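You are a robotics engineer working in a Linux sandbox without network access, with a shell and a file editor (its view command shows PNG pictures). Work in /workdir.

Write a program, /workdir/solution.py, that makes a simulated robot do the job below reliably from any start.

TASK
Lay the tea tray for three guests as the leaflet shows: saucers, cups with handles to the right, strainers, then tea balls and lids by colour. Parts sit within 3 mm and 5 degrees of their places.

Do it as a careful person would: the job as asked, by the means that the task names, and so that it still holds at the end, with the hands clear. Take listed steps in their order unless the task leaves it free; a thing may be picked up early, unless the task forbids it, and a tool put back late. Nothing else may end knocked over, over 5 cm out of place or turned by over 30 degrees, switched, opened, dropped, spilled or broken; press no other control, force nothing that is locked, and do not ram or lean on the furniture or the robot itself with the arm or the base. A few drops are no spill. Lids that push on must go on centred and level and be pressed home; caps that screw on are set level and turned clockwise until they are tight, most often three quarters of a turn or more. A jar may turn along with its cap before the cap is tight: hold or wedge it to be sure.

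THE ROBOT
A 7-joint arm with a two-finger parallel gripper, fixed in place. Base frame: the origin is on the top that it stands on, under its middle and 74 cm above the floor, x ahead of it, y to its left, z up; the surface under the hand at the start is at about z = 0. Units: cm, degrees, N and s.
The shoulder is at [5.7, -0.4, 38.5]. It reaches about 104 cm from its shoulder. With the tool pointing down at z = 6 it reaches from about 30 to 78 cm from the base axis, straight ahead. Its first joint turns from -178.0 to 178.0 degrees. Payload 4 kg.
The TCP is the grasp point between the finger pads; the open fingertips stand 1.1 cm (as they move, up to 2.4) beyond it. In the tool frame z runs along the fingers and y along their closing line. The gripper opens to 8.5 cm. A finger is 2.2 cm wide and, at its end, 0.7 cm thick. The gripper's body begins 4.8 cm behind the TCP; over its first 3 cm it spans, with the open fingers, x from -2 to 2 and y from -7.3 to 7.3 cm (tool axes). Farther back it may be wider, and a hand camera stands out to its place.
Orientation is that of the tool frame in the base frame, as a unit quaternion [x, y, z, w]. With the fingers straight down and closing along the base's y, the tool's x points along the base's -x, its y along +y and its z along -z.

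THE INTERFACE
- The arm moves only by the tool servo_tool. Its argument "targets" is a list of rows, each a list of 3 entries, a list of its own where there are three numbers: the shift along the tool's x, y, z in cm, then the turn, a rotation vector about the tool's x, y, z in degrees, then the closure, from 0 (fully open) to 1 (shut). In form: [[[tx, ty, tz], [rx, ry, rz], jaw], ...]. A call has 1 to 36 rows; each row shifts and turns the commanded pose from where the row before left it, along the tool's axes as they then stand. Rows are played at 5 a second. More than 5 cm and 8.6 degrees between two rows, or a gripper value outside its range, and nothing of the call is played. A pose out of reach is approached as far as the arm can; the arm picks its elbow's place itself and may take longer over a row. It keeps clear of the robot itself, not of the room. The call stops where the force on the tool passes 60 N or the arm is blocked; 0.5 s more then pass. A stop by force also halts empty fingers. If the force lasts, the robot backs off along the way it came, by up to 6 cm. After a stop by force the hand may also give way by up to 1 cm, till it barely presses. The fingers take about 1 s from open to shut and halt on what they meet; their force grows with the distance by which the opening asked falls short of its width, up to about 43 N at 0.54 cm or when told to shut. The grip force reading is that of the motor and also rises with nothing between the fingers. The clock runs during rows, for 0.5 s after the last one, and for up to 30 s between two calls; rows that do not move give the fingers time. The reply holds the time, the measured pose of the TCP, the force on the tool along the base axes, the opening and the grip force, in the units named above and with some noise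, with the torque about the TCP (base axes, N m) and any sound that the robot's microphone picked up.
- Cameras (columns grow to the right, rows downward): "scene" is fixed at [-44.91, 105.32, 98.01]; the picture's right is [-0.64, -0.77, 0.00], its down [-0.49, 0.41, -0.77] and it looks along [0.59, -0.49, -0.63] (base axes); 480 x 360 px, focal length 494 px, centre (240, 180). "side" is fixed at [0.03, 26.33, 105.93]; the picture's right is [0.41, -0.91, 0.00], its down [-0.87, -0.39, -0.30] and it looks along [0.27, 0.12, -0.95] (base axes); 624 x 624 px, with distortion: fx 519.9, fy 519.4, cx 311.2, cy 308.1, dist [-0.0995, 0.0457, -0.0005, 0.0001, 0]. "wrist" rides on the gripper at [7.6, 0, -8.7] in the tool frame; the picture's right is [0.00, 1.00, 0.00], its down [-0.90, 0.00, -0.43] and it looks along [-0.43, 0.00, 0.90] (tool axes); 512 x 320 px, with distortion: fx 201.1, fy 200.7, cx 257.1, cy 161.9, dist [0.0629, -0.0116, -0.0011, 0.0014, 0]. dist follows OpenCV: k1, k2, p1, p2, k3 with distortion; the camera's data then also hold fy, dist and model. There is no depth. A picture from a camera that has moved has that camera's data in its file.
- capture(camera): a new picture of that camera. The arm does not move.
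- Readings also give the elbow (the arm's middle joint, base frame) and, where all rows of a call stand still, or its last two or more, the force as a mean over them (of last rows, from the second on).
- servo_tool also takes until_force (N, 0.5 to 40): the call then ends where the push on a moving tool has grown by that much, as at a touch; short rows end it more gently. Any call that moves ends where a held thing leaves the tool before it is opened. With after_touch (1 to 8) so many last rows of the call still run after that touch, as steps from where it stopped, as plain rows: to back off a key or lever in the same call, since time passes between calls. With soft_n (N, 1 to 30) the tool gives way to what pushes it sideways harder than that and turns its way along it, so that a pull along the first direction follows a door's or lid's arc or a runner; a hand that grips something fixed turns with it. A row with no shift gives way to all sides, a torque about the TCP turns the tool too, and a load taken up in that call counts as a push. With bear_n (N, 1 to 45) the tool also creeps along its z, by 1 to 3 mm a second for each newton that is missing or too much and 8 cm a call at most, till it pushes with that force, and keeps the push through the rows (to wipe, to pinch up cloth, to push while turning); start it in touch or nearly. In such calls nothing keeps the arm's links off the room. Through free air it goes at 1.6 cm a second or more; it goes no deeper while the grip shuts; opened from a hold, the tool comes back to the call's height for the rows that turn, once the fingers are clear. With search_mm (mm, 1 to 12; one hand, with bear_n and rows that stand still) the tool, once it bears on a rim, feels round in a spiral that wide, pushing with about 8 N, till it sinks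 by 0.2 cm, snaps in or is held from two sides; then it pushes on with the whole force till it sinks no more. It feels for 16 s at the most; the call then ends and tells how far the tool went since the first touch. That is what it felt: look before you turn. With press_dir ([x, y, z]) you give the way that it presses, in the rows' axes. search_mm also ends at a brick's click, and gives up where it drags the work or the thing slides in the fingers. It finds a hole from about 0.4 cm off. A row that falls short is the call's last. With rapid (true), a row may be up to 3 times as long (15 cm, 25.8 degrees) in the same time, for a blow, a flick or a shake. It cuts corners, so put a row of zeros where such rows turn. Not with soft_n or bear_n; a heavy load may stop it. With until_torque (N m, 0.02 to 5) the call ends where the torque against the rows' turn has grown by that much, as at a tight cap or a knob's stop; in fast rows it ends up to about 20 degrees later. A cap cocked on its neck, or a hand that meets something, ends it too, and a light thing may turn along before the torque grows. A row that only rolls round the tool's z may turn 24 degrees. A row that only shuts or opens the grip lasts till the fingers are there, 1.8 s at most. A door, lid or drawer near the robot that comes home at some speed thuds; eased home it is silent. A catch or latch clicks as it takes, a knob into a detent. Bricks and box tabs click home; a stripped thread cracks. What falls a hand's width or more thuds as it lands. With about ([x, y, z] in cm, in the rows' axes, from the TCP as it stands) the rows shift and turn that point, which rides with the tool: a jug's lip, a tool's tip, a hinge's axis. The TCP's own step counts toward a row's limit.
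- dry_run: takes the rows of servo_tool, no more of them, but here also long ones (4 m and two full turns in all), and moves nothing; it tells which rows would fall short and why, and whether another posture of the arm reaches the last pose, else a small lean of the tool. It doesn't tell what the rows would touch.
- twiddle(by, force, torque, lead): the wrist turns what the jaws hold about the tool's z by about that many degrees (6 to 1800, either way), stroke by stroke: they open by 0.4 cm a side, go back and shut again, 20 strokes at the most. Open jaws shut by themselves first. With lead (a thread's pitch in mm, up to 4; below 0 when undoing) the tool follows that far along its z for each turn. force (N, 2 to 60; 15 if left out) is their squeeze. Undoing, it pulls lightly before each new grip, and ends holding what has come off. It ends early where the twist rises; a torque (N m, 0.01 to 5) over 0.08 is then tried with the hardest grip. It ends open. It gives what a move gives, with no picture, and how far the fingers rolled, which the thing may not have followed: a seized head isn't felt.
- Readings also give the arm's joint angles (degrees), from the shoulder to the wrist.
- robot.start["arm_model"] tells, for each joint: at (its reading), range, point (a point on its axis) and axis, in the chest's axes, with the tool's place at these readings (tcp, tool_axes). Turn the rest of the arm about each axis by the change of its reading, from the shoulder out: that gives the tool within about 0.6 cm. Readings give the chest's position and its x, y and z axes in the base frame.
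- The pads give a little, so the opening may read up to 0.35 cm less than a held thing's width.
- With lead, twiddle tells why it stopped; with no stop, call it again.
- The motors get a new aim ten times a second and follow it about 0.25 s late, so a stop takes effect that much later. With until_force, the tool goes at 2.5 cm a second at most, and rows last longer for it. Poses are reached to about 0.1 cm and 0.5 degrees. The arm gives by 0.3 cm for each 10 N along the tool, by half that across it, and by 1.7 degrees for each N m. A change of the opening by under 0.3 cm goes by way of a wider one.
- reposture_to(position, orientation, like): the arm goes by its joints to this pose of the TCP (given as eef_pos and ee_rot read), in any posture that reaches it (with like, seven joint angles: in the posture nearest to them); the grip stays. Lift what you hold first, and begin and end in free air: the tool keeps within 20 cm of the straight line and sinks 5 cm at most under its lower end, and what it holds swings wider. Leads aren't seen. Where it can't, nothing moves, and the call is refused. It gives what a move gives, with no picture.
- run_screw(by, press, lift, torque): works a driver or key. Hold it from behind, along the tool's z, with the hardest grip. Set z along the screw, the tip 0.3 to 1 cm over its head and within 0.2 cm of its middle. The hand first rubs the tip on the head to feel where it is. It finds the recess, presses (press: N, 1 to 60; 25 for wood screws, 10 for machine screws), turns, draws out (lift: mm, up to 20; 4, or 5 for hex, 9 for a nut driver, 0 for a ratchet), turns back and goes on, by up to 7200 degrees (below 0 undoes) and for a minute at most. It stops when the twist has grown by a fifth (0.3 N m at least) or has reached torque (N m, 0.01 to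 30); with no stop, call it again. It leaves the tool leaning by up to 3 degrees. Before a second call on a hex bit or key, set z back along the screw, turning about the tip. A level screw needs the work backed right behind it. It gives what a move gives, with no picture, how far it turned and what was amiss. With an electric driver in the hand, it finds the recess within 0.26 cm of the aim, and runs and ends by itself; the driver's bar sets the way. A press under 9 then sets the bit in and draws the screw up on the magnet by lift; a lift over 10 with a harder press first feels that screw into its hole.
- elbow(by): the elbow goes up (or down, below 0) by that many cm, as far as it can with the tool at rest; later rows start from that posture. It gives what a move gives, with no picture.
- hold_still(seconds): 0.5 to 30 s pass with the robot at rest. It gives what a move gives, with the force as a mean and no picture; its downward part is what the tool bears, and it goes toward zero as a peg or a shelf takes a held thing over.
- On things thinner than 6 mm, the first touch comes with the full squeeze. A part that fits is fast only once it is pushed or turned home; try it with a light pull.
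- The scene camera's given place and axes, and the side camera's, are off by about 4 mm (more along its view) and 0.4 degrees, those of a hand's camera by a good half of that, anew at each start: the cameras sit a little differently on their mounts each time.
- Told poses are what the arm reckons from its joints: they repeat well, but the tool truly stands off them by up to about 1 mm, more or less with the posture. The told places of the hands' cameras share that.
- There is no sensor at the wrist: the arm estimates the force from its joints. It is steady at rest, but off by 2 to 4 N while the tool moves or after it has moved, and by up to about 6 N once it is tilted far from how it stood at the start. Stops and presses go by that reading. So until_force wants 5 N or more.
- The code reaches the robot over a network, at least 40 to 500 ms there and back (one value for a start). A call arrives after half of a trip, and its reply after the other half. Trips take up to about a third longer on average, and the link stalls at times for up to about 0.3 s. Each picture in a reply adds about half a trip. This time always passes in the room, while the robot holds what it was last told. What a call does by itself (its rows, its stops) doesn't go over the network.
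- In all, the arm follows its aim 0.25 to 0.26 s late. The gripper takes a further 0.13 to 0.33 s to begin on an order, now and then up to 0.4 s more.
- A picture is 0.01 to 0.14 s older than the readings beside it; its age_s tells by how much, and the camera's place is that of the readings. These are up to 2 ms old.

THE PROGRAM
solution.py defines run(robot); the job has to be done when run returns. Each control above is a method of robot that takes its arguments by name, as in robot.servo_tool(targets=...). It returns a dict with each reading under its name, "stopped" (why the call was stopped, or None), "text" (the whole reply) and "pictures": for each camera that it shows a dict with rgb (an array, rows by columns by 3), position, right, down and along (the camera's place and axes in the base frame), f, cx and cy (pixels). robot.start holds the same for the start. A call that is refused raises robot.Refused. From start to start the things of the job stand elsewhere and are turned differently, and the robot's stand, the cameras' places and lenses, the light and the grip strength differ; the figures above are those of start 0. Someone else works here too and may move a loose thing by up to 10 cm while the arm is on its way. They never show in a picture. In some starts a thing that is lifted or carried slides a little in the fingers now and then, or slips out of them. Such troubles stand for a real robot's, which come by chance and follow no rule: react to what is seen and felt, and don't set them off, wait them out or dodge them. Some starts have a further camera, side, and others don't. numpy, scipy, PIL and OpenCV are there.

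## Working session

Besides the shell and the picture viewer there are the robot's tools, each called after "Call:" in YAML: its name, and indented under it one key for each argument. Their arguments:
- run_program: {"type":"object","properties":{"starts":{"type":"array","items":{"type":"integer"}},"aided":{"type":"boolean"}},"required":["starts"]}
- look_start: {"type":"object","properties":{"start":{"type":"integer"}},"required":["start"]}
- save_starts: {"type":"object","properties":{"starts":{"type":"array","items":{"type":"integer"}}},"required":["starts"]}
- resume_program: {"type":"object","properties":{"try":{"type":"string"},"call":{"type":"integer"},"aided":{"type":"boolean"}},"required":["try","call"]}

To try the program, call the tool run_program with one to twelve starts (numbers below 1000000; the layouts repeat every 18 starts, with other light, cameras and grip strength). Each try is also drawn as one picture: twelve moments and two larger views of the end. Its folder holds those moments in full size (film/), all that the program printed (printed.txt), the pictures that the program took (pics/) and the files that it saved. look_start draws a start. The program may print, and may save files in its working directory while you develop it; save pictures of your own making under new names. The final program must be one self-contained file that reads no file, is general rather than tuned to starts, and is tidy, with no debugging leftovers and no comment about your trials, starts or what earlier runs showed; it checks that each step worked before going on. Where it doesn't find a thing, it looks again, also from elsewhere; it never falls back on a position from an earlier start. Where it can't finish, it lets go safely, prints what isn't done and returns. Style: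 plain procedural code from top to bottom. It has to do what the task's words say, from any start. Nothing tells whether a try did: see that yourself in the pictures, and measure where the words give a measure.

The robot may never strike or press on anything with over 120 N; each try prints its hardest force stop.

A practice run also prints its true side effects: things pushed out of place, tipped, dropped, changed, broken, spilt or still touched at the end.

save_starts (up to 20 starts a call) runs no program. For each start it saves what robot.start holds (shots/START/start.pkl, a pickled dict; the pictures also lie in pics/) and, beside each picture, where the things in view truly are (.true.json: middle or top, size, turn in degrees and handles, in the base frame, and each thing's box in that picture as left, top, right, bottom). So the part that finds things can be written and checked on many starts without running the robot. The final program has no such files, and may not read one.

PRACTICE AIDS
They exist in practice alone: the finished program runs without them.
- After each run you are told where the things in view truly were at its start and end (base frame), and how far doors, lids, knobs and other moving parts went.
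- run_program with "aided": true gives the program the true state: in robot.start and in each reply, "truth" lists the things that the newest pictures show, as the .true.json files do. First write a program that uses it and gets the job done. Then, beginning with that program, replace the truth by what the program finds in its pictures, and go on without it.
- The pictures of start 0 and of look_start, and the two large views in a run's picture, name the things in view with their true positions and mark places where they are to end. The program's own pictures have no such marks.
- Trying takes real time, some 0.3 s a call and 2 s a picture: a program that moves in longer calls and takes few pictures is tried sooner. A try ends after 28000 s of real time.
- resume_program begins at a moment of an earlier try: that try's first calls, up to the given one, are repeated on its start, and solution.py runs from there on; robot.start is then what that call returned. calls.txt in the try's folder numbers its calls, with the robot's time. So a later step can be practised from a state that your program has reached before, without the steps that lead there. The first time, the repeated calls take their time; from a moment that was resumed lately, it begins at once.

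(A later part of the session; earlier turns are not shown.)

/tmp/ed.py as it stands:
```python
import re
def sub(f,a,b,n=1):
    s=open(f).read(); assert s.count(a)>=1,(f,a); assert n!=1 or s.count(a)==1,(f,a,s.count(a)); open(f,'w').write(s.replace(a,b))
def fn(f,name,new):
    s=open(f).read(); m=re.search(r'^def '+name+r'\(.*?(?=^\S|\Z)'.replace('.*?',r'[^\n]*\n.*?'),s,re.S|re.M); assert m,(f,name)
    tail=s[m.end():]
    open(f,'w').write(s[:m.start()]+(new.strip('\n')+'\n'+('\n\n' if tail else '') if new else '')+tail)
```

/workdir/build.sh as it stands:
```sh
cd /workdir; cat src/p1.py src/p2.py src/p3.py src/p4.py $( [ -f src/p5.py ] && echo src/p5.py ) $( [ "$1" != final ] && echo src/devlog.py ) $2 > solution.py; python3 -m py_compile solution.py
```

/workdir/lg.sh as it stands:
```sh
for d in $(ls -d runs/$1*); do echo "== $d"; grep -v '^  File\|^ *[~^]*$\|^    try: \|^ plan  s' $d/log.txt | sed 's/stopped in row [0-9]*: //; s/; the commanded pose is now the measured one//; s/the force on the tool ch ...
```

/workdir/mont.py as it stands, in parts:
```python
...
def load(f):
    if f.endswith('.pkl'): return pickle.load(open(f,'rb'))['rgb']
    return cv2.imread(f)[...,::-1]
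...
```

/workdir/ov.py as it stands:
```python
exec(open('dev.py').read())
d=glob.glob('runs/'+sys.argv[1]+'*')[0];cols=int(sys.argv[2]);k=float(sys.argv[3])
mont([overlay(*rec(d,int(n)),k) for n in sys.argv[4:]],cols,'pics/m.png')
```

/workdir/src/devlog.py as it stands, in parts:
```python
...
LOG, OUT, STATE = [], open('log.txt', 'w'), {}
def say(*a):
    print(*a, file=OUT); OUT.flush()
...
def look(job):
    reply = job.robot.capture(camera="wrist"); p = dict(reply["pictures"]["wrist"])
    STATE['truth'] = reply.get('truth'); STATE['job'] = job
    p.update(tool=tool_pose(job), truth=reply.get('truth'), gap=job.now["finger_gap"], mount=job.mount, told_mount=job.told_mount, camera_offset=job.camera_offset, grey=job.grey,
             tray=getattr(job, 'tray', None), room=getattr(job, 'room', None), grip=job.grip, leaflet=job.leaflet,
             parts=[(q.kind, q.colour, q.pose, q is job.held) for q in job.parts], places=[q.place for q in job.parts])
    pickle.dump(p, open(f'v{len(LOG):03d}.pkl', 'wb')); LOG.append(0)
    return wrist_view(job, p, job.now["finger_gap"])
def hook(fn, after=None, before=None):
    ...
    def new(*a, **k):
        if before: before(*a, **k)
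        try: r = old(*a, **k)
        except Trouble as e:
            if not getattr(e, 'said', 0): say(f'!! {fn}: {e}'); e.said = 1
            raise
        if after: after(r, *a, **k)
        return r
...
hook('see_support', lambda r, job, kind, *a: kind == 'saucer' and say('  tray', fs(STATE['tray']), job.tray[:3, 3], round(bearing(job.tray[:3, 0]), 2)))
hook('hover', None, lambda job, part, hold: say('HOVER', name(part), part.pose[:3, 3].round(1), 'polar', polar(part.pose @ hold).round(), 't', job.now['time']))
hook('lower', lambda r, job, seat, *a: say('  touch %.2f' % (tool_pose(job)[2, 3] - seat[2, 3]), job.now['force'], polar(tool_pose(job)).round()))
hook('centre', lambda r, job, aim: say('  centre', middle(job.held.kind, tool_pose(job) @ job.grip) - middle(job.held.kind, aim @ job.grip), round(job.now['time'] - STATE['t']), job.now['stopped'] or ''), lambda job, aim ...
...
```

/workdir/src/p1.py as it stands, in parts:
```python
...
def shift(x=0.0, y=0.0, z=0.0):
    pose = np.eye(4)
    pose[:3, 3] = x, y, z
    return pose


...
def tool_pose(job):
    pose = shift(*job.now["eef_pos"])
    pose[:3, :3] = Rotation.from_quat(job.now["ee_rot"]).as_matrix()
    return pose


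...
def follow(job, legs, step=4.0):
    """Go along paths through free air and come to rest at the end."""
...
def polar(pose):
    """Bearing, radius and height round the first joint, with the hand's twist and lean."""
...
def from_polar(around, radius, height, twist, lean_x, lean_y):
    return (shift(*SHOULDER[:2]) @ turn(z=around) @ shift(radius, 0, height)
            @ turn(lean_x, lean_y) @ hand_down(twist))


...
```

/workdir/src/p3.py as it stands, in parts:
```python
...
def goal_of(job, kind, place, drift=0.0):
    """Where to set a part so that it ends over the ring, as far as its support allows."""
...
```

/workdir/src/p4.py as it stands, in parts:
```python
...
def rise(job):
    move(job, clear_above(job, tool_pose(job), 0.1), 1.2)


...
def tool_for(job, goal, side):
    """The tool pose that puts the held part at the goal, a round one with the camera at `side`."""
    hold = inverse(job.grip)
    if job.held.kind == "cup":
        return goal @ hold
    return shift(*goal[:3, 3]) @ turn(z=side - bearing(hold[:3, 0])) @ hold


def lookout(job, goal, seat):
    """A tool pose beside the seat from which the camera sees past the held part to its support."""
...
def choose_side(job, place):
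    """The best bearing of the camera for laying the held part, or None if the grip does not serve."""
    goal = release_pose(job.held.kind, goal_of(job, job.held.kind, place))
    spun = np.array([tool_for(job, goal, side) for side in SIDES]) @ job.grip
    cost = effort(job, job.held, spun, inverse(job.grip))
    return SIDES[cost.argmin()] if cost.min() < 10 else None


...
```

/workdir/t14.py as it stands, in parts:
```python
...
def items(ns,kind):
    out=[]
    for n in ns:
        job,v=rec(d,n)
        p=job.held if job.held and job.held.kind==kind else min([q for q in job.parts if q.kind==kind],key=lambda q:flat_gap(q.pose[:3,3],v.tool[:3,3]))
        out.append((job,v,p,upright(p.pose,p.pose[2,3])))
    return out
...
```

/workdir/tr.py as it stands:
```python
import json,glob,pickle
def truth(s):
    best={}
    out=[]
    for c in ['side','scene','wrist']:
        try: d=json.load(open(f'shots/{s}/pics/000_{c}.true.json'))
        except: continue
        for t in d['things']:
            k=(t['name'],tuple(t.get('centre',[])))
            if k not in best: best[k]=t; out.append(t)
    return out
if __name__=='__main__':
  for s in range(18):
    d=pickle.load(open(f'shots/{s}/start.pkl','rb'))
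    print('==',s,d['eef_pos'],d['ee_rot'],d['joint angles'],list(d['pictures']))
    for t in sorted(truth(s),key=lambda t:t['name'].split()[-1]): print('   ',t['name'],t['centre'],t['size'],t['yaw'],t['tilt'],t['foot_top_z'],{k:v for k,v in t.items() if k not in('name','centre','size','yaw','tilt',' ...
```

Call:
run_program:
  starts: [56,39,43,50,36,11,37,45]
  aided: true

```text
start 56: the program ran to its end; ended at 429 s after 343 calls; force stops 0; side effects: none; picture: runs/032_start56/film.png
truly, at the start (base frame, cm): bamboo tea tray middle [55.0, 1.6, 2.4], turned -135.0 degrees; saucer middle [82.6, 23.5, 1.9], turned -135.0 degrees; yellow tea cup middle [24.4, -19.5, 4.5], turned -3.0 degrees; tea strainer middle [36.7, -11.5, 3.2], turned -73.0 degrees; yellow tea ball middle [52.3, 32.7, 1.3], turned 67.0 degrees; yellow cup lid middle [47.9, 11.5, 2.6], turned -179.0 degrees; saucer middle [73.8, 32.3, 1.9], turned -135.0 degrees; red tea cup middle [41.4, -21.6, 4.5], turned 137.0 degrees; tea strainer middle [29.2, -2.3, 3.2], turned -135.0 degrees; red tea ball middle [62.3, 37.8, 2.2], turned 136.0 degrees; red cup lid middle [34.2, 7.9, 2.6], turned 82.0 degrees; saucer middle [73.4, 16.4, 1.9], turned -135.0 degrees; green tea cup middle [41.0, -36.7, 3.7], turned -133.0 degrees; tea strainer middle [21.8, -8.3, 3.2], turned -135.0 degrees; green tea ball middle [64.9, 24.9, 2.4], turned -135.0 degrees; green cup lid middle [53.7, 19.1, 2.6], turned 112.0 degrees
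truly, at the end (base frame, cm): bamboo tea tray middle [55.0, 1.6, 2.4], turned -135.0 degrees; saucer middle [47.6, -5.6, 2.5], turned 160.0 degrees; yellow tea cup middle [61.4, 8.2, 5.9], turned -135.0 degrees; tea strainer middle [36.7, -11.5, 3.2], turned -73.0 degrees; yellow tea ball middle [52.3, 32.7, 1.3], turned 67.0 degrees; yellow cup lid middle [47.9, 11.5, 2.6], turned -179.0 degrees; saucer middle [54.9, 1.7, 2.5], turned 157.0 degrees; red tea cup middle [54.1, 0.9, 5.9], turned -135.0 degrees; tea strainer middle [29.2, -2.3, 3.2], turned -135.0 degrees; red tea ball middle [62.3, 37.8, 2.2], turned 136.0 degrees; red cup lid middle [34.2, 7.9, 2.6], turned 82.0 degrees; saucer middle [62.3, 9.1, 2.5], turned 161.0 degrees; green tea cup middle [35.4, -22.4, 4.5], turned -61.0 degrees; tea strainer middle [21.8, -8.3, 3.2], turned -135.0 degrees; green tea ball middle [64.9, 24.9, 2.4], turned -135.0 degrees; green cup lid middle [53.7, 19.1, 2.6], turned 112.0 degrees
ooking again: the arm fell 3.6 cm short.
Looking again: the arm fell 3.6 cm short.
Looking again: the arm fell 3.6 cm short.
Looking again: the arm fell 3.6 cm short.
Looking again: the arm fell 3.6 cm short.
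Looking again: the arm fell 3.6 cm short.
Looking again: the arm fell 3.7 cm short.
Looking again: the arm fell 3.6 cm short.
Looking again: the arm fell 3.6 cm short.
Looking again: the arm fell 3.7 cm short.
Looking again: the arm fell 3.7 cm short.
Looking again: the arm fell 3.6 cm short.
Looking again: the arm fell 3.7 cm short.
Looking again: the arm fell 3.6 cm short.
Looking again: the arm fell 3.6 cm short.
Looking again: the arm fell 3.6 cm short.
Looking again: the arm fell 3.6 cm short.
Looking again: the arm fell 3.7 cm short.
Looking again: the arm fell 3.6 cm short.
Looking again: the arm fell 3.7 cm short.
Looking again: the arm fell 3.7 cm short.
Looking again: the arm fell 3.7 cm short.
Looking again: the arm fell 3.7 cm short.
Looking again: the arm fell 3.6 cm short.
Looking again: the arm fell 3.7 cm short.
Looking again: the arm fell 3.7 cm short.
Looking again: the arm fell 3.6 cm short.
Looking again: the arm fell 3.7 cm short.
Looking again: the arm fell 3.6 cm short.
Looking again: the arm fell 3.7 cm short.
Looking again: the arm fell 3.7 cm short.
Looking again: the arm fell 3.6 cm short.
Looking again: the arm fell 3.8 cm short.
Looking again: the arm fell 3.6 cm short.
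Looking again: the arm fell 3.7 cm short.
Looking again: the arm fell 3.6 cm short.
Looking again: the arm fell 3.6 cm short.
Looking again: the arm fell 3.7 cm short.
Looking again: the arm fell 3.7 cm short.
Looking again: the arm fell 3.6 cm short.
Looking again: the arm fell 3.8 cm short.
Looking again: the arm fell 3.7 cm short.
Looking again: the arm fell 3.7 cm short.
Looking again: the arm fell 3.7 cm short.
Looking again: the arm fell 3.6 cm short.
Looking again: the arm fell 3.8 cm short.
Looking again: the arm fell 3.6 cm short.
Looking again: the arm fell 3.7 cm short.
Looking again: the arm fell 3.7 cm short.
Looking again: the arm fell 3.7 cm short.
Looking again: the arm fell 3.7 cm short.
Looking again: the arm fell 3.7 cm short.
Looking again: the arm fell 3.7 cm short.
Not done: cup for the green guest, strainer for the yellow guest, strainer for the red guest, strainer for the green guest, ball for the yellow guest, ball for the red guest, ball for the green guest, lid for the yellow guest, lid for the red guest, lid for the green guest.

start 39: the program ran to its end; ended at 689 s after 364 calls; force stops 0; side effects: none; picture: runs/032_start39/film.png
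truly, at the start (base frame, cm): bamboo tea tray middle [37.8, 40.0, 2.4], turned -90.0 degrees; saucer middle [41.8, 75.0, 1.9], turned -90.0 degrees; yellow tea cup middle [30.9, 1.1, 4.5], turned -74.0 degrees; tea strainer middle [32.3, 12.0, 3.2], turned 133.0 degrees; yellow tea ball middle [16.2, 58.4, 2.2], turned -178.0 degrees; yellow cup lid middle [8.2, 50.3, 1.7], turned -105.0 degrees; saucer middle [31.0, 75.4, 1.9], turned 83.0 degrees; red tea cup middle [42.3, 16.2, 4.5], turned -90.0 degrees; tea strainer middle [22.3, 19.0, 3.2], turned -90.0 degrees; red tea ball middle [18.9, 63.3, 2.2], turned 81.0 degrees; red cup lid middle [22.5, 32.4, 2.6], turned 175.0 degrees; saucer middle [40.3, 63.5, 1.9], turned -90.0 degrees; green tea cup middle [46.8, 5.5, 4.5], turned 138.0 degrees; tea strainer middle [21.3, 9.5, 3.2], turned -90.0 degrees; green tea ball middle [25.6, 64.8, 2.2], turned 95.0 degrees; green cup lid middle [22.8, 48.4, 2.6], turned -120.0 degrees
truly, at the end (base frame, cm): bamboo tea tray middle [37.9, 40.0, 2.4], turned -90.0 degrees; saucer middle [37.7, 29.7, 2.5], turned -161.0 degrees; yellow tea cup middle [37.6, 49.2, 5.9], turned -88.0 degrees; tea strainer middle [37.5, 50.4, 8.1], turned 169.0 degrees; yellow tea ball middle [37.5, 50.4, 7.6], turned 158.0 degrees; yellow cup lid middle [37.5, 50.5, 11.4], turned -137.0 degrees; saucer middle [37.7, 40.1, 2.5], turned 1.0 degrees; red tea cup middle [37.7, 38.8, 5.9], turned -88.0 degrees; tea strainer middle [37.6, 40.1, 8.1], turned -86.0 degrees; red tea ball middle [37.6, 40.1, 7.6], turned 52.0 degrees; red cup lid middle [37.6, 40.0, 11.4], turned 162.0 degrees; saucer middle [37.7, 50.5, 2.5], turned -154.0 degrees; green tea cup middle [37.6, 28.4, 5.9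], turned -90.0 degrees; tea strainer middle [37.6, 29.6, 8.1], turned -103.0 degrees; green tea ball middle [37.5, 29.6, 7.6], turned 67.0 degrees; green cup lid middle [37.6, 29.7, 11.4], turned -161.0 degrees
Looking again: the grip on the saucer is not firm.
Looking again: stopped in row 9: the held thing left the tool; the commanded pose is now the measured one.
The tray is laid.

start 43: the program ran to its end; ended at 542 s after 322 calls; force stops 0; side effects: none; picture: runs/032_start43/film.png
truly, at the start (base frame, cm): bamboo tea tray middle [37.8, 40.0, 2.4], turned -90.0 degrees; saucer middle [41.8, 75.0, 1.9], turned -90.0 degrees; yellow tea cup middle [31.3, 5.2, 4.5], turned -90.0 degrees; tea strainer middle [32.3, 17.5, 3.2], turned -90.0 degrees; yellow tea ball middle [11.6, 57.1, 1.3], turned -137.0 degrees; yellow cup lid middle [12.1, 33.4, 1.7], turned 33.0 degrees; saucer middle [29.3, 75.0, 1.9], turned -90.0 degrees; red tea cup middle [42.3, 16.2, 4.5], turned -90.0 degrees; tea strainer middle [22.3, 19.0, 3.2], turned -90.0 degrees; red tea ball middle [18.6, 63.7, 2.2], turned -134.0 degrees; red cup lid middle [26.4, 27.3, 2.6], turned 14.0 degrees; saucer middle [40.3, 63.5, 1.9], turned -90.0 degrees; green tea cup middle [45.5, -4.0, 3.8], turned -32.0 degrees; tea strainer middle [22.9, 10.7, 3.2], turned -21.0 degrees; green tea ball middle [28.3, 63.5, 2.4], turned -90.0 degrees; green cup lid middle [14.5, 44.7, 2.3], turned -83.0 degrees
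truly, at the end (base frame, cm): bamboo tea tray middle [37.8, 40.0, 2.4], turned -90.0 degrees; saucer middle [37.6, 29.7, 2.5], turned -158.0 degrees; yellow tea cup middle [37.6, 49.2, 5.9], turned -89.0 degrees; tea strainer middle [37.5, 50.5, 8.1], turned -70.0 degrees; yellow tea ball middle [37.5, 50.4, 7.6], turned -162.0 degrees; yellow cup lid middle [37.5, 50.4, 11.4], turned 14.0 degrees; saucer middle [37.7, 40.0, 2.5], turned -161.0 degrees; red tea cup middle [37.7, 38.7, 5.9], turned -90.0 degrees; tea strainer middle [37.6, 40.0, 8.1], turned -62.0 degrees; red tea ball middle [37.4, 40.0, 7.6], turned -162.0 degrees; red cup lid middle [37.5, 40.0, 11.4], turned 13.0 degrees; saucer middle [37.6, 50.5, 2.5], turned -153.0 degrees; green tea cup middle [37.5, 28.4, 5.9], turned -91.0 degrees; tea strainer middle [37.6, 29.6, 8.1], turned -48.0 degrees; green tea ball middle [37.5, 29.5, 7.6], turned -118.0 degrees; green cup lid middle [37.6, 29.6, 11.4], turned -118.0 degrees
Looking again: the green ball does not show in its place.
The tray is laid.

start 50: the program ran to its end; ended at 676 s after 359 calls; force stops 0; side effects: none; picture: runs/032_start50/film.png
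truly, at the start (base frame, cm): bamboo tea tray middle [37.8, 30.0, 2.4], turned -90.0 degrees; saucer middle [41.8, 65.0, 1.9], turned -90.0 degrees; yellow tea cup middle [25.0, -15.3, 2.3], turned 147.0 degrees; tea strainer middle [33.1, 2.2, 3.2], turned -175.0 degrees; yellow tea ball middle [15.9, 50.1, 2.2], turned 99.0 degrees; yellow cup lid middle [23.8, 25.7, 2.6], turned 95.0 degrees; saucer middle [29.3, 65.0, 1.9], turned -90.0 degrees; red tea cup middle [42.3, 6.2, 4.5], turned -90.0 degrees; tea strainer middle [22.3, 9.0, 3.2], turned -90.0 degrees; red tea ball middle [16.7, 56.4, 2.2], turned 173.0 degrees; red cup lid middle [20.4, 16.8, 2.6], turned -80.0 degrees; saucer middle [40.3, 53.5, 1.9], turned -90.0 degrees; green tea cup middle [48.5, -10.5, 4.5], turned 17.0 degrees; tea strainer middle [23.3, 0.1, 3.2], turned 110.0 degrees; green tea ball middle [27.0, 56.0, 2.2], turned -97.0 degrees; green cup lid middle [18.3, 37.6, 2.6], turned -180.0 degrees
truly, at the end (base frame, cm): bamboo tea tray middle [37.8, 30.0, 2.4], turned -90.0 degrees; saucer middle [37.6, 19.7, 2.5], turned -157.0 degrees; yellow tea cup middle [37.6, 39.1, 5.9], turned -89.0 degrees; tea strainer middle [37.5, 40.5, 8.1], turned -128.0 degrees; yellow tea ball middle [37.5, 40.4, 7.6], turned 70.0 degrees; yellow cup lid middle [37.6, 40.4, 11.4], turned 92.0 degrees; saucer middle [37.6, 40.5, 2.5], turned -158.0 degrees; red tea cup middle [37.6, 28.8, 5.9], turned -89.0 degrees; tea strainer middle [37.5, 30.1, 8.1], turned -54.0 degrees; red tea ball middle [37.5, 30.0, 7.6], turned 136.0 degrees; red cup lid middle [37.5, 30.1, 11.4], turned -85.0 degrees; saucer middle [37.6, 30.1, 2.5], turned -158.0 degrees; green tea cup middle [37.6, 18.5, 5.9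], turned -89.0 degrees; tea strainer middle [37.6, 19.7, 8.1], turned 63.0 degrees; green tea ball middle [37.5, 19.5, 7.6], turned -133.0 degrees; green cup lid middle [37.7, 19.7, 11.4], turned 139.0 degrees
The tray is laid.

start 36: the program ran to its end; ended at 681 s after 334 calls; force stops 0; side effects: none; picture: runs/032_start36/film.png
truly, at the start (base frame, cm): bamboo tea tray middle [37.8, 40.0, 2.4], turned -90.0 degrees; saucer middle [41.8, 75.0, 1.9], turned -90.0 degrees; yellow tea cup middle [31.2, 2.2, 4.5], turned -109.0 degrees; tea strainer middle [29.7, 17.8, 3.2], turned -173.0 degrees; yellow tea ball middle [17.1, 61.4, 2.2], turned -47.0 degrees; yellow cup lid middle [13.5, 39.0, 1.8], turned -24.0 degrees; saucer middle [29.3, 75.0, 1.9], turned -90.0 degrees; red tea cup middle [42.3, 16.2, 4.5], turned -90.0 degrees; tea strainer middle [22.3, 19.0, 3.2], turned -90.0 degrees; red tea ball middle [22.4, 63.3, 2.2], turned 118.0 degrees; red cup lid middle [26.3, 27.2, 2.6], turned -88.0 degrees; saucer middle [40.3, 63.5, 1.9], turned -90.0 degrees; green tea cup middle [55.8, 11.8, 3.6], turned 30.0 degrees; tea strainer middle [21.3, 9.5, 3.2], turned -90.0 degrees; green tea ball middle [29.5, 67.6, 2.2], turned -74.0 degrees; green cup lid middle [22.8, 50.0, 2.6], turned -90.0 degrees
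truly, at the end (base frame, cm): bamboo tea tray middle [37.9, 40.0, 2.4], turned -90.0 degrees; saucer middle [37.7, 29.7, 2.5], turned -158.0 degrees; yellow tea cup middle [37.7, 49.2, 5.9], turned -88.0 degrees; tea strainer middle [37.6, 50.4, 8.1], turned -134.0 degrees; yellow tea ball middle [37.6, 50.4, 7.6], turned -71.0 degrees; yellow cup lid middle [37.6, 50.5, 11.4], turned -48.0 degrees; saucer middle [37.7, 40.1, 2.5], turned -163.0 degrees; red tea cup middle [37.8, 38.8, 5.9], turned -90.0 degrees; tea strainer middle [37.6, 40.0, 8.1], turned -87.0 degrees; red tea ball middle [37.6, 40.0, 7.6], turned 92.0 degrees; red cup lid middle [37.6, 40.0, 11.4], turned -87.0 degrees; saucer middle [37.7, 50.5, 2.5], turned -154.0 degrees; green tea cup middle [37.7, 28.4, 5.9], turned -89.0 degrees; tea strainer middle [37.7, 29.7, 8.1], turned -87.0 degrees; green tea ball middle [37.6, 29.7, 7.6], turned -102.0 degrees; green cup lid middle [37.7, 29.7, 11.4], turned -119.0 degrees
The tray is laid.

start 11: the program ran to its end; ended at 2524 s after 813 calls; force stops 0; side effects: none; picture: runs/032_start11/film.png
truly, at the start (base frame, cm): bamboo tea tray middle [37.8, 40.0, 2.4], turned -90.0 degrees; saucer middle [41.8, 75.0, 1.9], turned -90.0 degrees; yellow tea cup middle [31.3, 5.2, 4.5], turned -90.0 degrees; tea strainer middle [32.3, 17.5, 3.2], turned -90.0 degrees; yellow tea ball middle [21.8, 61.4, 2.2], turned 71.0 degrees; yellow cup lid middle [22.8, 40.0, 2.6], turned -90.0 degrees; saucer middle [29.3, 75.0, 1.9], turned -90.0 degrees; red tea cup middle [42.3, 16.2, 4.5], turned -90.0 degrees; tea strainer middle [23.2, 20.7, 3.2], turned -60.0 degrees; red tea ball middle [11.6, 68.3, 1.3], turned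 98.0 degrees; red cup lid middle [19.0, 31.6, 2.6], turned 57.0 degrees; saucer middle [40.3, 63.5, 1.9], turned -90.0 degrees; green tea cup middle [42.4, -0.4, 4.5], turned -52.0 degrees; tea strainer middle [22.5, 6.3, 3.2], turned -168.0 degrees; green tea ball middle [30.0, 67.4, 2.2], turned -8.0 degrees; green cup lid middle [26.3, 49.2, 2.6], turned -20.0 degrees
truly, at the end (base frame, cm): bamboo tea tray middle [37.9, 40.0, 2.4], turned -90.0 degrees; saucer middle [37.7, 29.6, 2.5], turned -154.0 degrees; yellow tea cup middle [37.6, 49.3, 5.9], turned -90.0 degrees; tea strainer middle [37.6, 50.5, 8.1], turned -58.0 degrees; yellow tea ball middle [21.8, 61.4, 2.2], turned 71.0 degrees; yellow cup lid middle [22.8, 40.0, 2.6], turned -90.0 degrees; saucer middle [37.6, 40.1, 2.5], turned -156.0 degrees; red tea cup middle [37.7, 38.9, 5.9], turned -89.0 degrees; tea strainer middle [37.6, 40.1, 8.1], turned -60.0 degrees; red tea ball middle [37.7, 40.3, 7.6], turned 66.0 degrees; red cup lid middle [37.6, 40.2, 11.4], turned 36.0 degrees; saucer middle [37.7, 50.5, 2.5], turned -154.0 degrees; green tea cup middle [37.8, 28.3, 5.9], turned -89.0 degrees; tea strainer middle [22.5, 6.3, 3.2], turned -168.0 degrees; green tea ball middle [30.0, 67.4, 2.2], turned -8.0 degrees; green cup lid middle [26.3, 49.2, 2.6], turned -20.0 degrees
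Looking again: the strainer did not come to rest at the right height.
Looking again: no cup is to be seen.
Looking again: no cup is to be seen.
Looking again: no cup is to be seen.
Looking again: no cup is to be seen.
Looking again: no cup is to be seen.
Looking again: no cup is to be seen.
Looking again: the hand cannot get at the strainer.
Looking again: the hand cannot get at the strainer.
Looking again: the hand cannot get at the strainer.
Looking again: the hand cannot get at the strainer.
Looking again: the hand cannot get at the strainer.
Looking again: the hand cannot get at the strainer.
Looking again: the hand cannot get at the strainer.
Looking again: the hand cannot get at the strainer.
Looking again: stopped in row 1: the held thing left the tool; the commanded pose is now the measured one.
Not done: cup for the yellow guest, strainer for the yellow guest, strainer for the green guest, ball for the yellow guest, ball for the green guest, lid for the yellow guest, lid for the green guest.

start 37: the program ran to its end; ended at 649 s after 347 calls; force stops 0; side effects: none; picture: runs/032_start37/film.png
truly, at the start (base frame, cm): bamboo tea tray middle [37.8, 40.0, 2.4], turned -90.0 degrees; saucer middle [41.8, 75.0, 1.9], turned -90.0 degrees; yellow tea cup middle [31.1, 4.4, 4.5], turned -6.0 degrees; tea strainer middle [31.1, 18.8, 3.2], turned 171.0 degrees; yellow tea ball middle [11.6, 52.7, 1.3], turned 172.0 degrees; yellow cup lid middle [12.6, 41.1, 1.7], turned 69.0 degrees; saucer middle [29.3, 75.0, 1.9], turned -90.0 degrees; red tea cup middle [42.3, 16.2, 4.5], turned -90.0 degrees; tea strainer middle [22.3, 19.0, 3.2], turned -90.0 degrees; red tea ball middle [11.4, 68.5, 1.3], turned -87.0 degrees; red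 cup lid middle [14.1, 28.8, 2.2], turned 7.0 degrees; saucer middle [40.3, 63.5, 1.9], turned -90.0 degrees; green tea cup middle [44.0, -0.4, 4.5], turned -23.0 degrees; tea strainer middle [21.3, 9.5, 3.2], turned -90.0 degrees; green tea ball middle [25.7, 61.6, 2.2], turned 101.0 degrees; green cup lid middle [22.8, 50.0, 2.6], turned -90.0 degrees
truly, at the end (base frame, cm): bamboo tea tray middle [37.9, 40.0, 2.4], turned -90.0 degrees; saucer middle [37.7, 29.7, 2.5], turned -158.0 degrees; yellow tea cup middle [37.6, 49.2, 5.9], turned -88.0 degrees; tea strainer middle [37.6, 50.4, 8.1], turned -173.0 degrees; yellow tea ball middle [37.6, 50.3, 7.6], turned 144.0 degrees; yellow cup lid middle [37.6, 50.4, 11.4], turned 44.0 degrees; saucer middle [37.6, 40.0, 2.5], turned -167.0 degrees; red tea cup middle [37.7, 38.8, 5.9], turned -89.0 degrees; tea strainer middle [37.6, 40.0, 8.1], turned -86.0 degrees; red tea ball middle [37.6, 40.0, 7.6], turned -119.0 degrees; red cup lid middle [37.7, 40.0, 11.4], turned -19.0 degrees; saucer middle [37.6, 50.5, 2.5], turned -154.0 degrees; green tea cup middle [37.7, 28.4, 5.9], turned -90.0 degrees; tea strainer middle [37.6, 29.7, 8.1], turned -159.0 degrees; green tea ball middle [37.6, 29.6, 7.6], turned 73.0 degrees; green cup lid middle [37.7, 29.6, 11.4], turned -118.0 degrees
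Looking again: the saucer is not in the fingers.
Looking again: the yellow ball does not show in its place.
The tray is laid.

start 45: the program ran to its end; ended at 723 s after 389 calls; force stops 0; side effects: none; picture: runs/032_start45/film.png
truly, at the start (base frame, cm): bamboo tea tray middle [37.8, 40.0, 2.4], turned -90.0 degrees; saucer middle [58.4, 71.9, 1.0], turned 21.0 degrees; yellow tea cup middle [32.6, 3.5, 4.5], turned -92.0 degrees; tea strainer middle [32.3, 17.5, 3.2], turned -90.0 degrees; yellow tea ball middle [21.3, 59.0, 2.4], turned -90.0 degrees; yellow cup lid middle [11.3, 52.2, 1.7], turned 71.0 degrees; saucer middle [29.3, 75.0, 1.9], turned -90.0 degrees; red tea cup middle [42.3, 16.2, 4.5], turned -90.0 degrees; tea strainer middle [22.3, 23.6, 3.2], turned 93.0 degrees; red tea ball middle [20.0, 63.3, 2.2], turned -61.0 degrees; red cup lid middle [20.9, 32.4, 2.6], turned -105.0 degrees; saucer middle [40.3, 63.5, 1.9], turned -90.0 degrees; green tea cup middle [46.0, 2.4, 4.5], turned -147.0 degrees; tea strainer middle [21.4, 6.7, 3.2], turned 39.0 degrees; green tea ball middle [32.8, 60.6, 2.2], turned 81.0 degrees; green cup lid middle [25.4, 50.1, 2.6], turned -70.0 degrees
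truly, at the end (base frame, cm): bamboo tea tray middle [37.9, 40.1, 2.4], turned -90.0 degrees; saucer middle [37.6, 29.7, 2.5], turned -42.0 degrees; yellow tea cup middle [37.6, 49.2, 5.9], turned -89.0 degrees; tea strainer middle [37.6, 40.0, 8.1], turned -78.0 degrees; yellow tea ball middle [37.5, 50.5, 7.6], turned -110.0 degrees; yellow cup lid middle [37.5, 50.4, 11.4], turned 43.0 degrees; saucer middle [37.6, 40.0, 2.5], turned -159.0 degrees; red tea cup middle [37.6, 38.8, 5.9], turned -89.0 degrees; tea strainer middle [37.6, 50.5, 8.1], turned 95.0 degrees; red tea ball middle [37.6, 40.0, 7.6], turned -85.0 degrees; red cup lid middle [37.5, 40.1, 11.4], turned -117.0 degrees; saucer middle [37.6, 50.5, 2.5], turned -176.0 degrees; green tea cup middle [37.7, 28.4, 5.9], turned -88.0 degrees; tea strainer middle [37.7, 29.7, 8.1], turned 70.0 degrees; green tea ball middle [37.7, 29.8, 7.6], turned 57.0 degrees; green cup lid middle [37.7, 29.7, 11.4], turned -93.0 degrees
Looking again: stopped in row 14: the held thing left the tool; the commanded pose is now the measured one.
Looking again: the green cup does not lie in the fingers as it should.
Looking again: stopped in row 7: the held thing left the tool; the commanded pose is now the measured one.
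Looking again: stopped in row 4: the held thing left the tool; the commanded pose is now the measured one.
The tray is laid.
```

```bash
cd /workdir && python3 res.py 032 s; sh lg.sh 032_start56 | sed -n '/HOVER green cup/,$p' | uniq | head -24 | cut -c1-190; echo; sh lg.sh 032_start11 | sed -n '/HOVER strainer/,$p' | head -40 | cut -c1-190
```

```text
032_start11 sa -10-2 -10-12 -0-2 | cu -15-12(+0) -15-4(+1) +5+6(+1) | st -10-12 -10-12 +2330-1522 | ba -1700-772 -30-2 - | li +120-1142 -20-12 - | laid 8 t 2524.1 cpu 1000 !! 20
032_start36 sa -10-2 -10-2 -10-2 | cu -5-6(+2) -5+8(+0) -5-4(+1) | st +0-12 -0-12 -10-2 | ba +0-12 -0-12 -10-12 | li -10-12 -0-12 -10-2 | laid 15 t 681.3 cpu 29 !! 3
032_start37 sa -10-12 -0-12 -10-2 | cu -5-16(+2) -5-4(+1) -5-2(+0) | st +0-12 -0-12 -10-12 | ba +10-12 -0-12 -0-12 | li +0-12 -0-2 -0-2 | laid 15 t 649.3 cpu 29 !! 2
032_start39 sa -10-2 -10-2 -10-2 | cu -5-16(+2) -5-6(+2) -5-12(+0) | st +0-22 -10-12 -0-12 | ba +0-22 -10-12 -0-22 | li -10-22 -0-12 -10-12 | laid 15 t 689.2 cpu 29 !! 2
032_start43 sa -10-2 -0+8 -10-2 | cu -5-4(+1) +5+8(+0) -5-10(-1) | st -10-12 -0-2 -0-2 | ba +0-12 -0-22 +10-12 | li +0-12 -0-12 -0-2 | laid 15 t 541.9 cpu 29 !! 2
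032_start45 sa +0-12 +10-12 +0-12 | cu +5-14(+1) +5-14(+1) +5-6(+2) | st +0-12 +10-12 +0-2 | ba +0-22 +10-12 -10-2 | li +10-22 -0-22 +0-2 | laid 15 t 722.6 cpu 38 !! 5
032_start50 sa -10-2 -10-2 -10-2 | cu +5-4(+1) -5-4(+1) -15-4(+1) | st -10-12 -10-12 -10-2 | ba +0-12 -0-12 +10-12 | li +0-2 -10-12 -10+8 | laid 15 t 676.2 cpu 35 !! 0
032_start56 sa -7+4 +0+4 -8+4 | cu -4+4(+0) -12+4(+0) +2039+237(+75) | st - - +2008-1630 | ba -1308-930 - - | li -106-1311 -198-1184 -15-1898 | laid 5 t 428.9 cpu 36 !! 93
HOVER green cup [ 39.2 -33.5 3. ] polar [-44. 55. 4. 2. -28. -1.] t 220.0
 refit green cup v33 s0.88/0.90 d [-0.09 -0. -0. ] err [ 0.08 0.01 -0.01] tilt 90.2/90 yaw 0.8
 held v34 0.87 0.87 0.91 d [-0.02 0.02 0. ] [-0.2 -0. 0. ] err [0.06 0.01 0.06] tilt 90.1/90 yaw 1.6 gap 5.96 28.0
 PUTAWAY green cup
 spare [ 34.7 -21.4 0.9] tilt 0 cost [3.17] [-38. 35. 8. 54. 73. -53.]
 held v35 0.86 0.88 0.89 d [-0.01 0. 0. ] [-0.8 -0. 0. ] err [-0.09 -0.12 0.03] tilt 0.4/2 yaw -1.2 gap 5.96 27.6
 touch 0.06 [0.4, -1.4, 0.4] [-38. 35. 8. 56. 74. -52.]
 review lost [] v37 
 found [] v37
HOVER green cup [ 34.7 -21.4 1. ] polar [-37. 36. 7. -15. -0. -0.] t 264.8
 refit green cup v38 s0.93/1.00 d [ 0.03 0.16 -0.02] err [0.02 0.02 0.04] tilt 0.3/0 yaw 0.5
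 held v39 0.86 0.88 0.88 d [-0. 0.03 -0. ] [ 0. 0. -0.3] err [ 0.02 -0.01 0. ] tilt 0.3/0 yaw 0.2 gap 5.96 27.3
!! travel: the arm fell 13.9 cm short
 held v40 0.92 0.92 0.93 d [-0. 0.01 0.01] [ 0. 0. -0.1] err [-0.07 0.02 0.05] tilt 0.6/1 yaw -0.5 gap 5.96 27.6
 review lost [] v42 
 found [] v42
!! travel: the arm fell 4.7 cm short
 held v43 0.89 0.87 0.88 d [-0. -0.01 0.02] [-0. -0. 0.3] err [-0. 0.09 0.03] tilt 0.4/1 yaw -0.3 gap 5.96 27.2
!! travel: the arm fell 1.4 cm short
 held v44 0.88 0.88 0.88 d [-0. -0. 0.] [-0. -0. 0.] err [0.03 0.05 0.04] tilt 0.3/1 yaw -0.2 gap 5.96 27.7
!! travel: the arm fell 3.3 cm short
 held v45 0.87 0.87 0.87 d [-0. 0. 0.] [ 0. 0. -0.] err [-0.03 0.06 0.07] tilt 0.3/1 yaw -0.1 gap 5.96 27.7
!! travel: the arm fell 2.6 cm short
 held v46 0.87 0.87 0.87 d [-0. 0. 0.] [-0. -0. 0.] err [0.02 0.01 0.03] tilt 0.5/1 yaw -0.6 gap 5.96 28.0

HOVER strainer [32.3 17.6 0.9] polar [34. 32. 7. 2. -0. 0.] t 362.1
 refit strainer v50 s0.97/1.00 d [-0. -0.03 0.05] err [0.03 0.05 0. ] tilt 0.0/0
 held v51 0.87 0.89 0.90 d [-0. 0.03 -0.05] [-0. 0. 0.] err [0.03 0.04 0.14] tilt 0.3/1 gap 5.72 20.6
 held v52 0.87 0.88 0.91 d [-0. -0.02 0.01] [-0. -0. 0.] err [-0.02 0.15 0.09] tilt 0.3/0 gap 5.72 20.0
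 refit yellow cup v52 s0.83/1.00 d [-0.01 0.06 -0.01] err [-0.04 0.09 0.07] tilt 0.0/0 yaw 0.5
 INPLACE yellow cup [-0.06 -0.05] tilt 0.0 yaw 0.1
 held v53 0.87 0.87 0.91 d [-0. 0.01 0.01] [-0. -0. 0.] err [0.03 0.1 0.12] tilt 0.2/0 gap 5.72 20.8
!! lower: the strainer did not come to rest at the right height
 review lost ['yellow cup', ' strainer'] v55 cu0.34/2.0 sa0.67/2.0
 found [] v55
 found [(' strainer', [34.8, 33.4, 3.9], 'err [13.51 11.48 0.69] tilt 90.1/0')] v56
 found [] v57
 found [] v58
 found [] v59
 found [] v60
 found [] v61
 found [] v62
 found [] v63
 found [] v64
 found [] v65
 found [] v66
 found [] v67
 found [] v68
!! do_step: no cup is to be seen
 review lost ['yellow cup'] v70 
 found [] v70
 found [] v71
 found [] v72
 found [] v73
 found [] v74
 found [] v75
 found [] v76
 found [] v77
 found [] v78
 found [] v79
 found [] v80
 found [] v81
 found [] v82
 found [] v83
!! do_step: no cup is to be seen
```

```bash
cd /workdir && python3 ov.py 032_start11 2 1.3 52 53 54 55; grep -n capture runs/032_start11/calls.txt | sed -n '54,55p'; awk '{print}' runs/032_start11/calls.txt | sed -n '196,212p' | cut -c1-260; echo; grep -n capture runs/032_start56/calls.txt | sed -n '36,43p' | cut -c1-80; head -c 600 runs/032_start56/calls.txt
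```

```text
212:212 385.1 s capture
219:219 398.9 s capture
196 355.8 s servo_tool
197 356.7 s servo_tool
198 358.4 s servo_tool
199 360.2 s servo_tool
200 362.1 s servo_tool
201 362.3 s capture
202 367.4 s servo_tool
203 367.6 s capture
204 371.4 s servo_tool
205 373.4 s servo_tool
206 375.4 s servo_tool
207 375.6 s capture
208 377.2 s servo_tool
209 382.2 s servo_tool
210 382.4 s capture
211 384.9 s servo_tool
212 385.1 s capture

122:122 239.8 s capture
132:132 261.7 s capture
134:134 265.0 s capture
136:136 268.2 s capture
140:140 275.4 s capture
143:143 280.2 s capture
146:146 284.9 s capture
148:148 288.5 s capture
1 8.5 s servo_tool
2 8.6 s capture
3 13.5 s servo_tool
4 13.6 s capture
5 18.9 s servo_tool
6 19.0 s capture
7 22.7 s servo_tool
8 22.8 s capture
9 27.3 s servo_tool
10 27.4 s capture
11 30.9 s servo_tool
12 31.0 s capture
13 34.6 s servo_tool
14 34.7 s capture
15 38.8 s servo_tool
16 38.9 s capture
17 60.2 s servo_tool
18 60.3 s capture
19 65.2 s servo_tool
20 66.4 s servo_tool
21 67.9 s servo_tool
22 68.0 s capture
23 69.5 s servo_tool
24 73.5 s servo_tool
25 73.6 s capture
26 76.1 s servo_tool
27 76.2 s capture
28 77.9 s servo_tool
29 80.5 s servo_tool
30 81.3 s servo_tool
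31 82.1 s servo_t
```

View /workdir/pics/m.png

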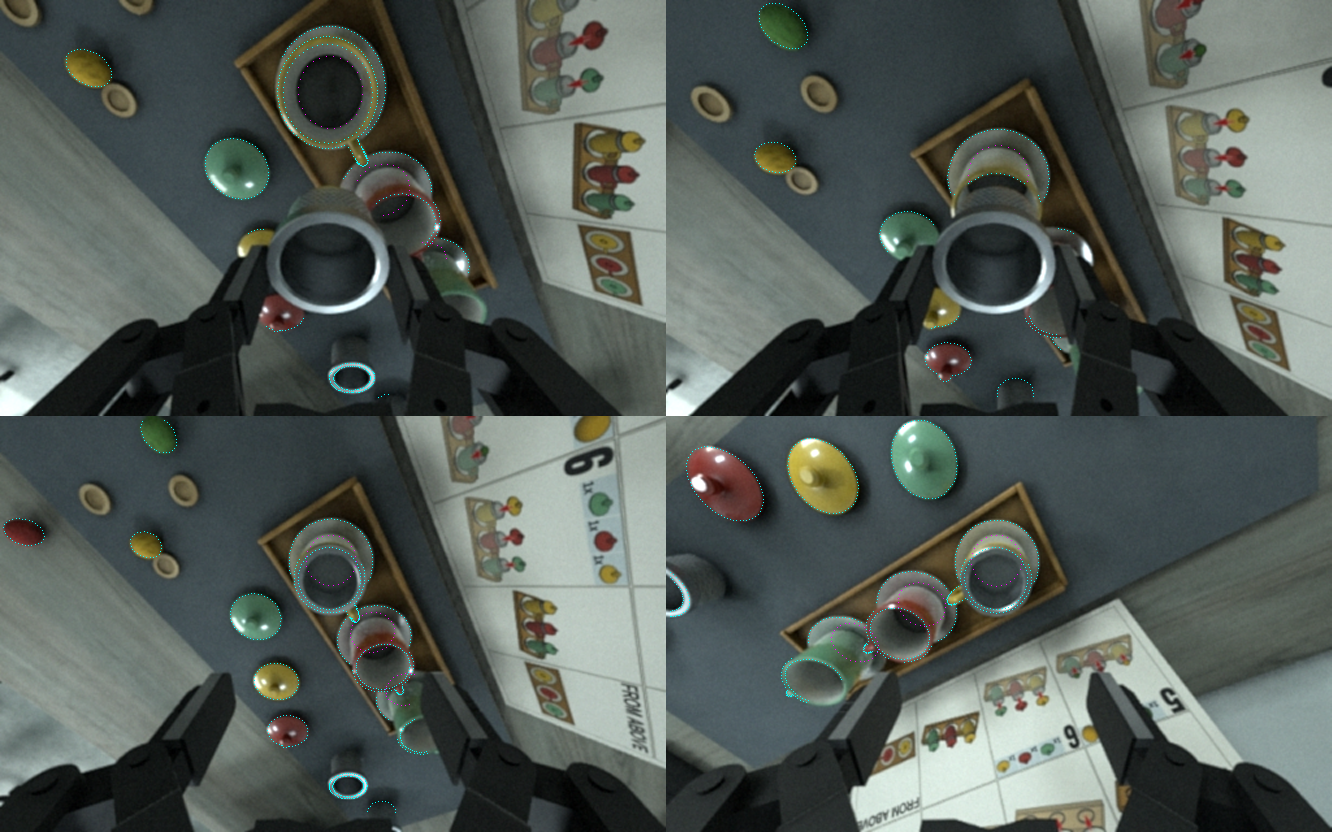

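```bash
cd /workdir && python3 - <<'E'
exec(open('/tmp/ed.py').read())
sub('src/devlog.py',"p.update(tool=tool_pose(job),","p.update(joints=job.now['joint angles'], tool=tool_pose(job),")
sub('src/devlog.py',"'t', job.now['time']))\nhook('lower'","'t', job.now['time'], np.round(job.now['joint angles']).astype(int)))\nhook('lower'")
sub('src/devlog.py',"say(f'!! {fn}: {e}')","say(f'!! {fn}: {e}', STATE['job'].now['stopped'] or '', np.round(STATE['job'].now['joint angles']).astype(int))")
E
cat > /tmp/x.py <<'E'
def experiment(job):
    print(job.now['joint angles'], job.now['elbow'], polar(tool_pose(job)))
    rise(job); place=2
    side=choose_side(job,place); goal=goal_of(job,'cup',place)
    g=lookout(job, goal, shift(z=1.6) @ tool_for(job, goal, side)); print('goal',polar(g))
    a,b=polar(tool_pose(job)),polar(g)
    for k in (0.25,0.5,0.75,1):
        try: follow(job,[[tool_pose(job),shift(z=8)@from_polar(*(a+(b-a)*k))]])
        except Trouble as e: print(e, job.now['text'][:400])
        print(k,job.now['joint angles'], job.now['elbow'],polar(tool_pose(job)))
    raise SystemExit
E
python3 resume.py 032_start56 39 /tmp/x.py; python3 - <<'E'
import pickle
s=pickle.load(open('/workdir/shots/0/start.pkl','rb'))
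for j in s['arm_model']['joints'] if 'joints' in s['arm_model'] else s['arm_model'].items(): print(j)
print({k:v for k,v in s['arm_model'].items() if k!='joints'})
E
```

```text
call 140
('at', [-40.53, 15.15, -66.08, 111.8, 15.59, 62.76, 147.93])
('range', [[-175.0, 175.0], [-126.0, 126.0], [-175.0, 175.0], [2.0, 145.0], [-175.0, 175.0], [-117.0, 117.0], [-175.0, 175.0]])
('point', [[6.0, 0.0, -12.83], [5.65, -0.41, 0.0], [9.41, -4.47, 20.31], [13.33, -7.48, 40.77], [28.79, 2.93, 31.4], [36.76, 7.94, 26.56], [36.77, 7.96, 9.81]])
('axis', [[0.0, 0.0, 1.0], [0.6498, 0.7601, 0.0], [-0.1986, 0.1698, -0.9653], [-0.4072, 0.8816, 0.2388], [-0.7539, -0.4721, 0.4569], [-0.5308, 0.8475, -0.0002], [-0.001, -0.0004, 1.0]])
('slides', [False, False, False, False, False, False, False])
('tcp', [36.79, 7.97, -4.39])
('tool_axes', [[-1.0, 0.0003, -0.001], [0.0003, 1.0, 0.0004], [0.001, 0.0004, -1.0]])
{'at': [-40.53, 15.15, -66.08, 111.8, 15.59, 62.76, 147.93], 'range': [[-175.0, 175.0], [-126.0, 126.0], [-175.0, 175.0], [2.0, 145.0], [-175.0, 175.0], [-117.0, 117.0], [-175.0, 175.0]], 'point': [[6.0, 0.0, -12.83], [5.65, -0.41, 0.0], [9.41, -4.47, 20.31], [13.33, -7.48, 40.77], [28.79, 2.93, 31.4], [36.76, 7.94, 26.56], [36.77, 7.96, 9.81]], 'axis': [[0.0, 0.0, 1.0], [0.6498, 0.7601, 0.0], [-0.1986, 0.1698, -0.9653], [-0.4072, 0.8816, 0.2388], [-0.7539, -0.4721, 0.4569], [-0.5308, 0.8475, -0.0002], [-0.001, -0.0004, 1.0]], 'slides': [False, False, False, False, False, False, False], 'tcp': [36.79, 7.97, -4.39], 'tool_axes': [[-1.0, 0.0003, -0.001], [0.0003, 1.0, 0.0004], [0.001, 0.0004, -1.0]]}
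```

Call:
resume_program:
  try: "032_start56"
  call: 136
  aided: true

```text
start 56: the program crashed; ended at 272 s after 2 calls; force stops 0; side effects: none; picture: runs/033_start56/film.png
truly, at the start (base frame, cm): bamboo tea tray middle [55.0, 1.6, 2.4], turned -135.0 degrees; saucer middle [82.6, 23.5, 1.9], turned -135.0 degrees; yellow tea cup middle [24.4, -19.5, 4.5], turned -3.0 degrees; tea strainer middle [36.7, -11.5, 3.2], turned -73.0 degrees; yellow tea ball middle [52.3, 32.7, 1.3], turned 67.0 degrees; yellow cup lid middle [47.9, 11.5, 2.6], turned -179.0 degrees; saucer middle [73.8, 32.3, 1.9], turned -135.0 degrees; red tea cup middle [41.4, -21.6, 4.5], turned 137.0 degrees; tea strainer middle [29.2, -2.3, 3.2], turned -135.0 degrees; red tea ball middle [62.3, 37.8, 2.2], turned 136.0 degrees; red cup lid middle [34.2, 7.9, 2.6], turned 82.0 degrees; saucer middle [73.4, 16.4, 1.9], turned -135.0 degrees; green tea cup middle [41.0, -36.7, 3.7], turned -133.0 degrees; tea strainer middle [21.8, -8.3, 3.2], turned -135.0 degrees; green tea ball middle [64.9, 24.9, 2.4], turned -135.0 degrees; green cup lid middle [53.7, 19.1, 2.6], turned 112.0 degrees
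truly, at the end (base frame, cm): bamboo tea tray middle [55.0, 1.6, 2.4], turned -135.0 degrees; saucer middle [47.6, -5.6, 2.5], turned 160.0 degrees; yellow tea cup middle [61.4, 8.2, 5.9], turned -135.0 degrees; tea strainer middle [36.7, -11.5, 3.2], turned -73.0 degrees; yellow tea ball middle [52.3, 32.7, 1.3], turned 67.0 degrees; yellow cup lid middle [47.9, 11.5, 2.6], turned -179.0 degrees; saucer middle [54.9, 1.7, 2.5], turned 157.0 degrees; red tea cup middle [54.1, 0.9, 5.9], turned -135.0 degrees; tea strainer middle [29.2, -2.3, 3.2], turned -135.0 degrees; red tea ball middle [62.3, 37.8, 2.2], turned 136.0 degrees; red cup lid middle [34.2, 7.9, 2.6], turned 82.0 degrees; saucer middle [62.3, 9.1, 2.5], turned 161.0 degrees; green tea cup middle [34.9, -22.5, 4.5], turned -80.0 degrees; tea strainer middle [21.8, -8.3, 3.2], turned -135.0 degrees; green tea ball middle [64.9, 24.9, 2.4], turned -135.0 degrees; green cup lid middle [53.7, 19.1, 2.6], turned 112.0 degrees
[12.2, 79.5, 95.7, 124.9, 101.8, -88.6, -118.6] [46.8, 7.6, 45.51] [-36.79  35.69  13.18 -14.91   0.     0.  ]
try: _run(robot)
         ~~~~^^^^^^^
  File "solution.py", line 1517, in run
    survey(job)
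    ~~~~~~^^^^^
  File "solution.py", line 1609, in survey
    if 'experiment' in globals(): experiment(job)
                                  ~~~~~~~~~~^^^^^
  File "solution.py", line 1617, in experiment
    g=lookout(job, goal, shift(z=1.6) @ tool_for(job, goal, side)); print('goal',polar(g))
  File "solution.py", line 1240, in lookout
    view = changed(job.sight, tool=tool, pose=tool @ job.mount)
                   ^^^^^^^^^
AttributeError: 'types.SimpleNamespace' object has no attribute 'sight'

Traceback (most recent call last):
  File "solution.py", line 1612, in run
    robot.start.update(eef_pos=[0,0,0],ee_rot=[0,0,0,1]);_run2(robot)
                                                         ~~~~~^^^^^^^
  File "solution.py", line 1595, in run
    job = STATE['job']; pickle.dump(STATE['truth'], open('end.pkl', 'wb')); say('END laid', sum(p.place is not None for p in job.parts), 't', job.now['time'], 'cpu', round(time.process_time() - t0))
                                    ~~~~~^^^^^^^^^
KeyError: 'truth'
```

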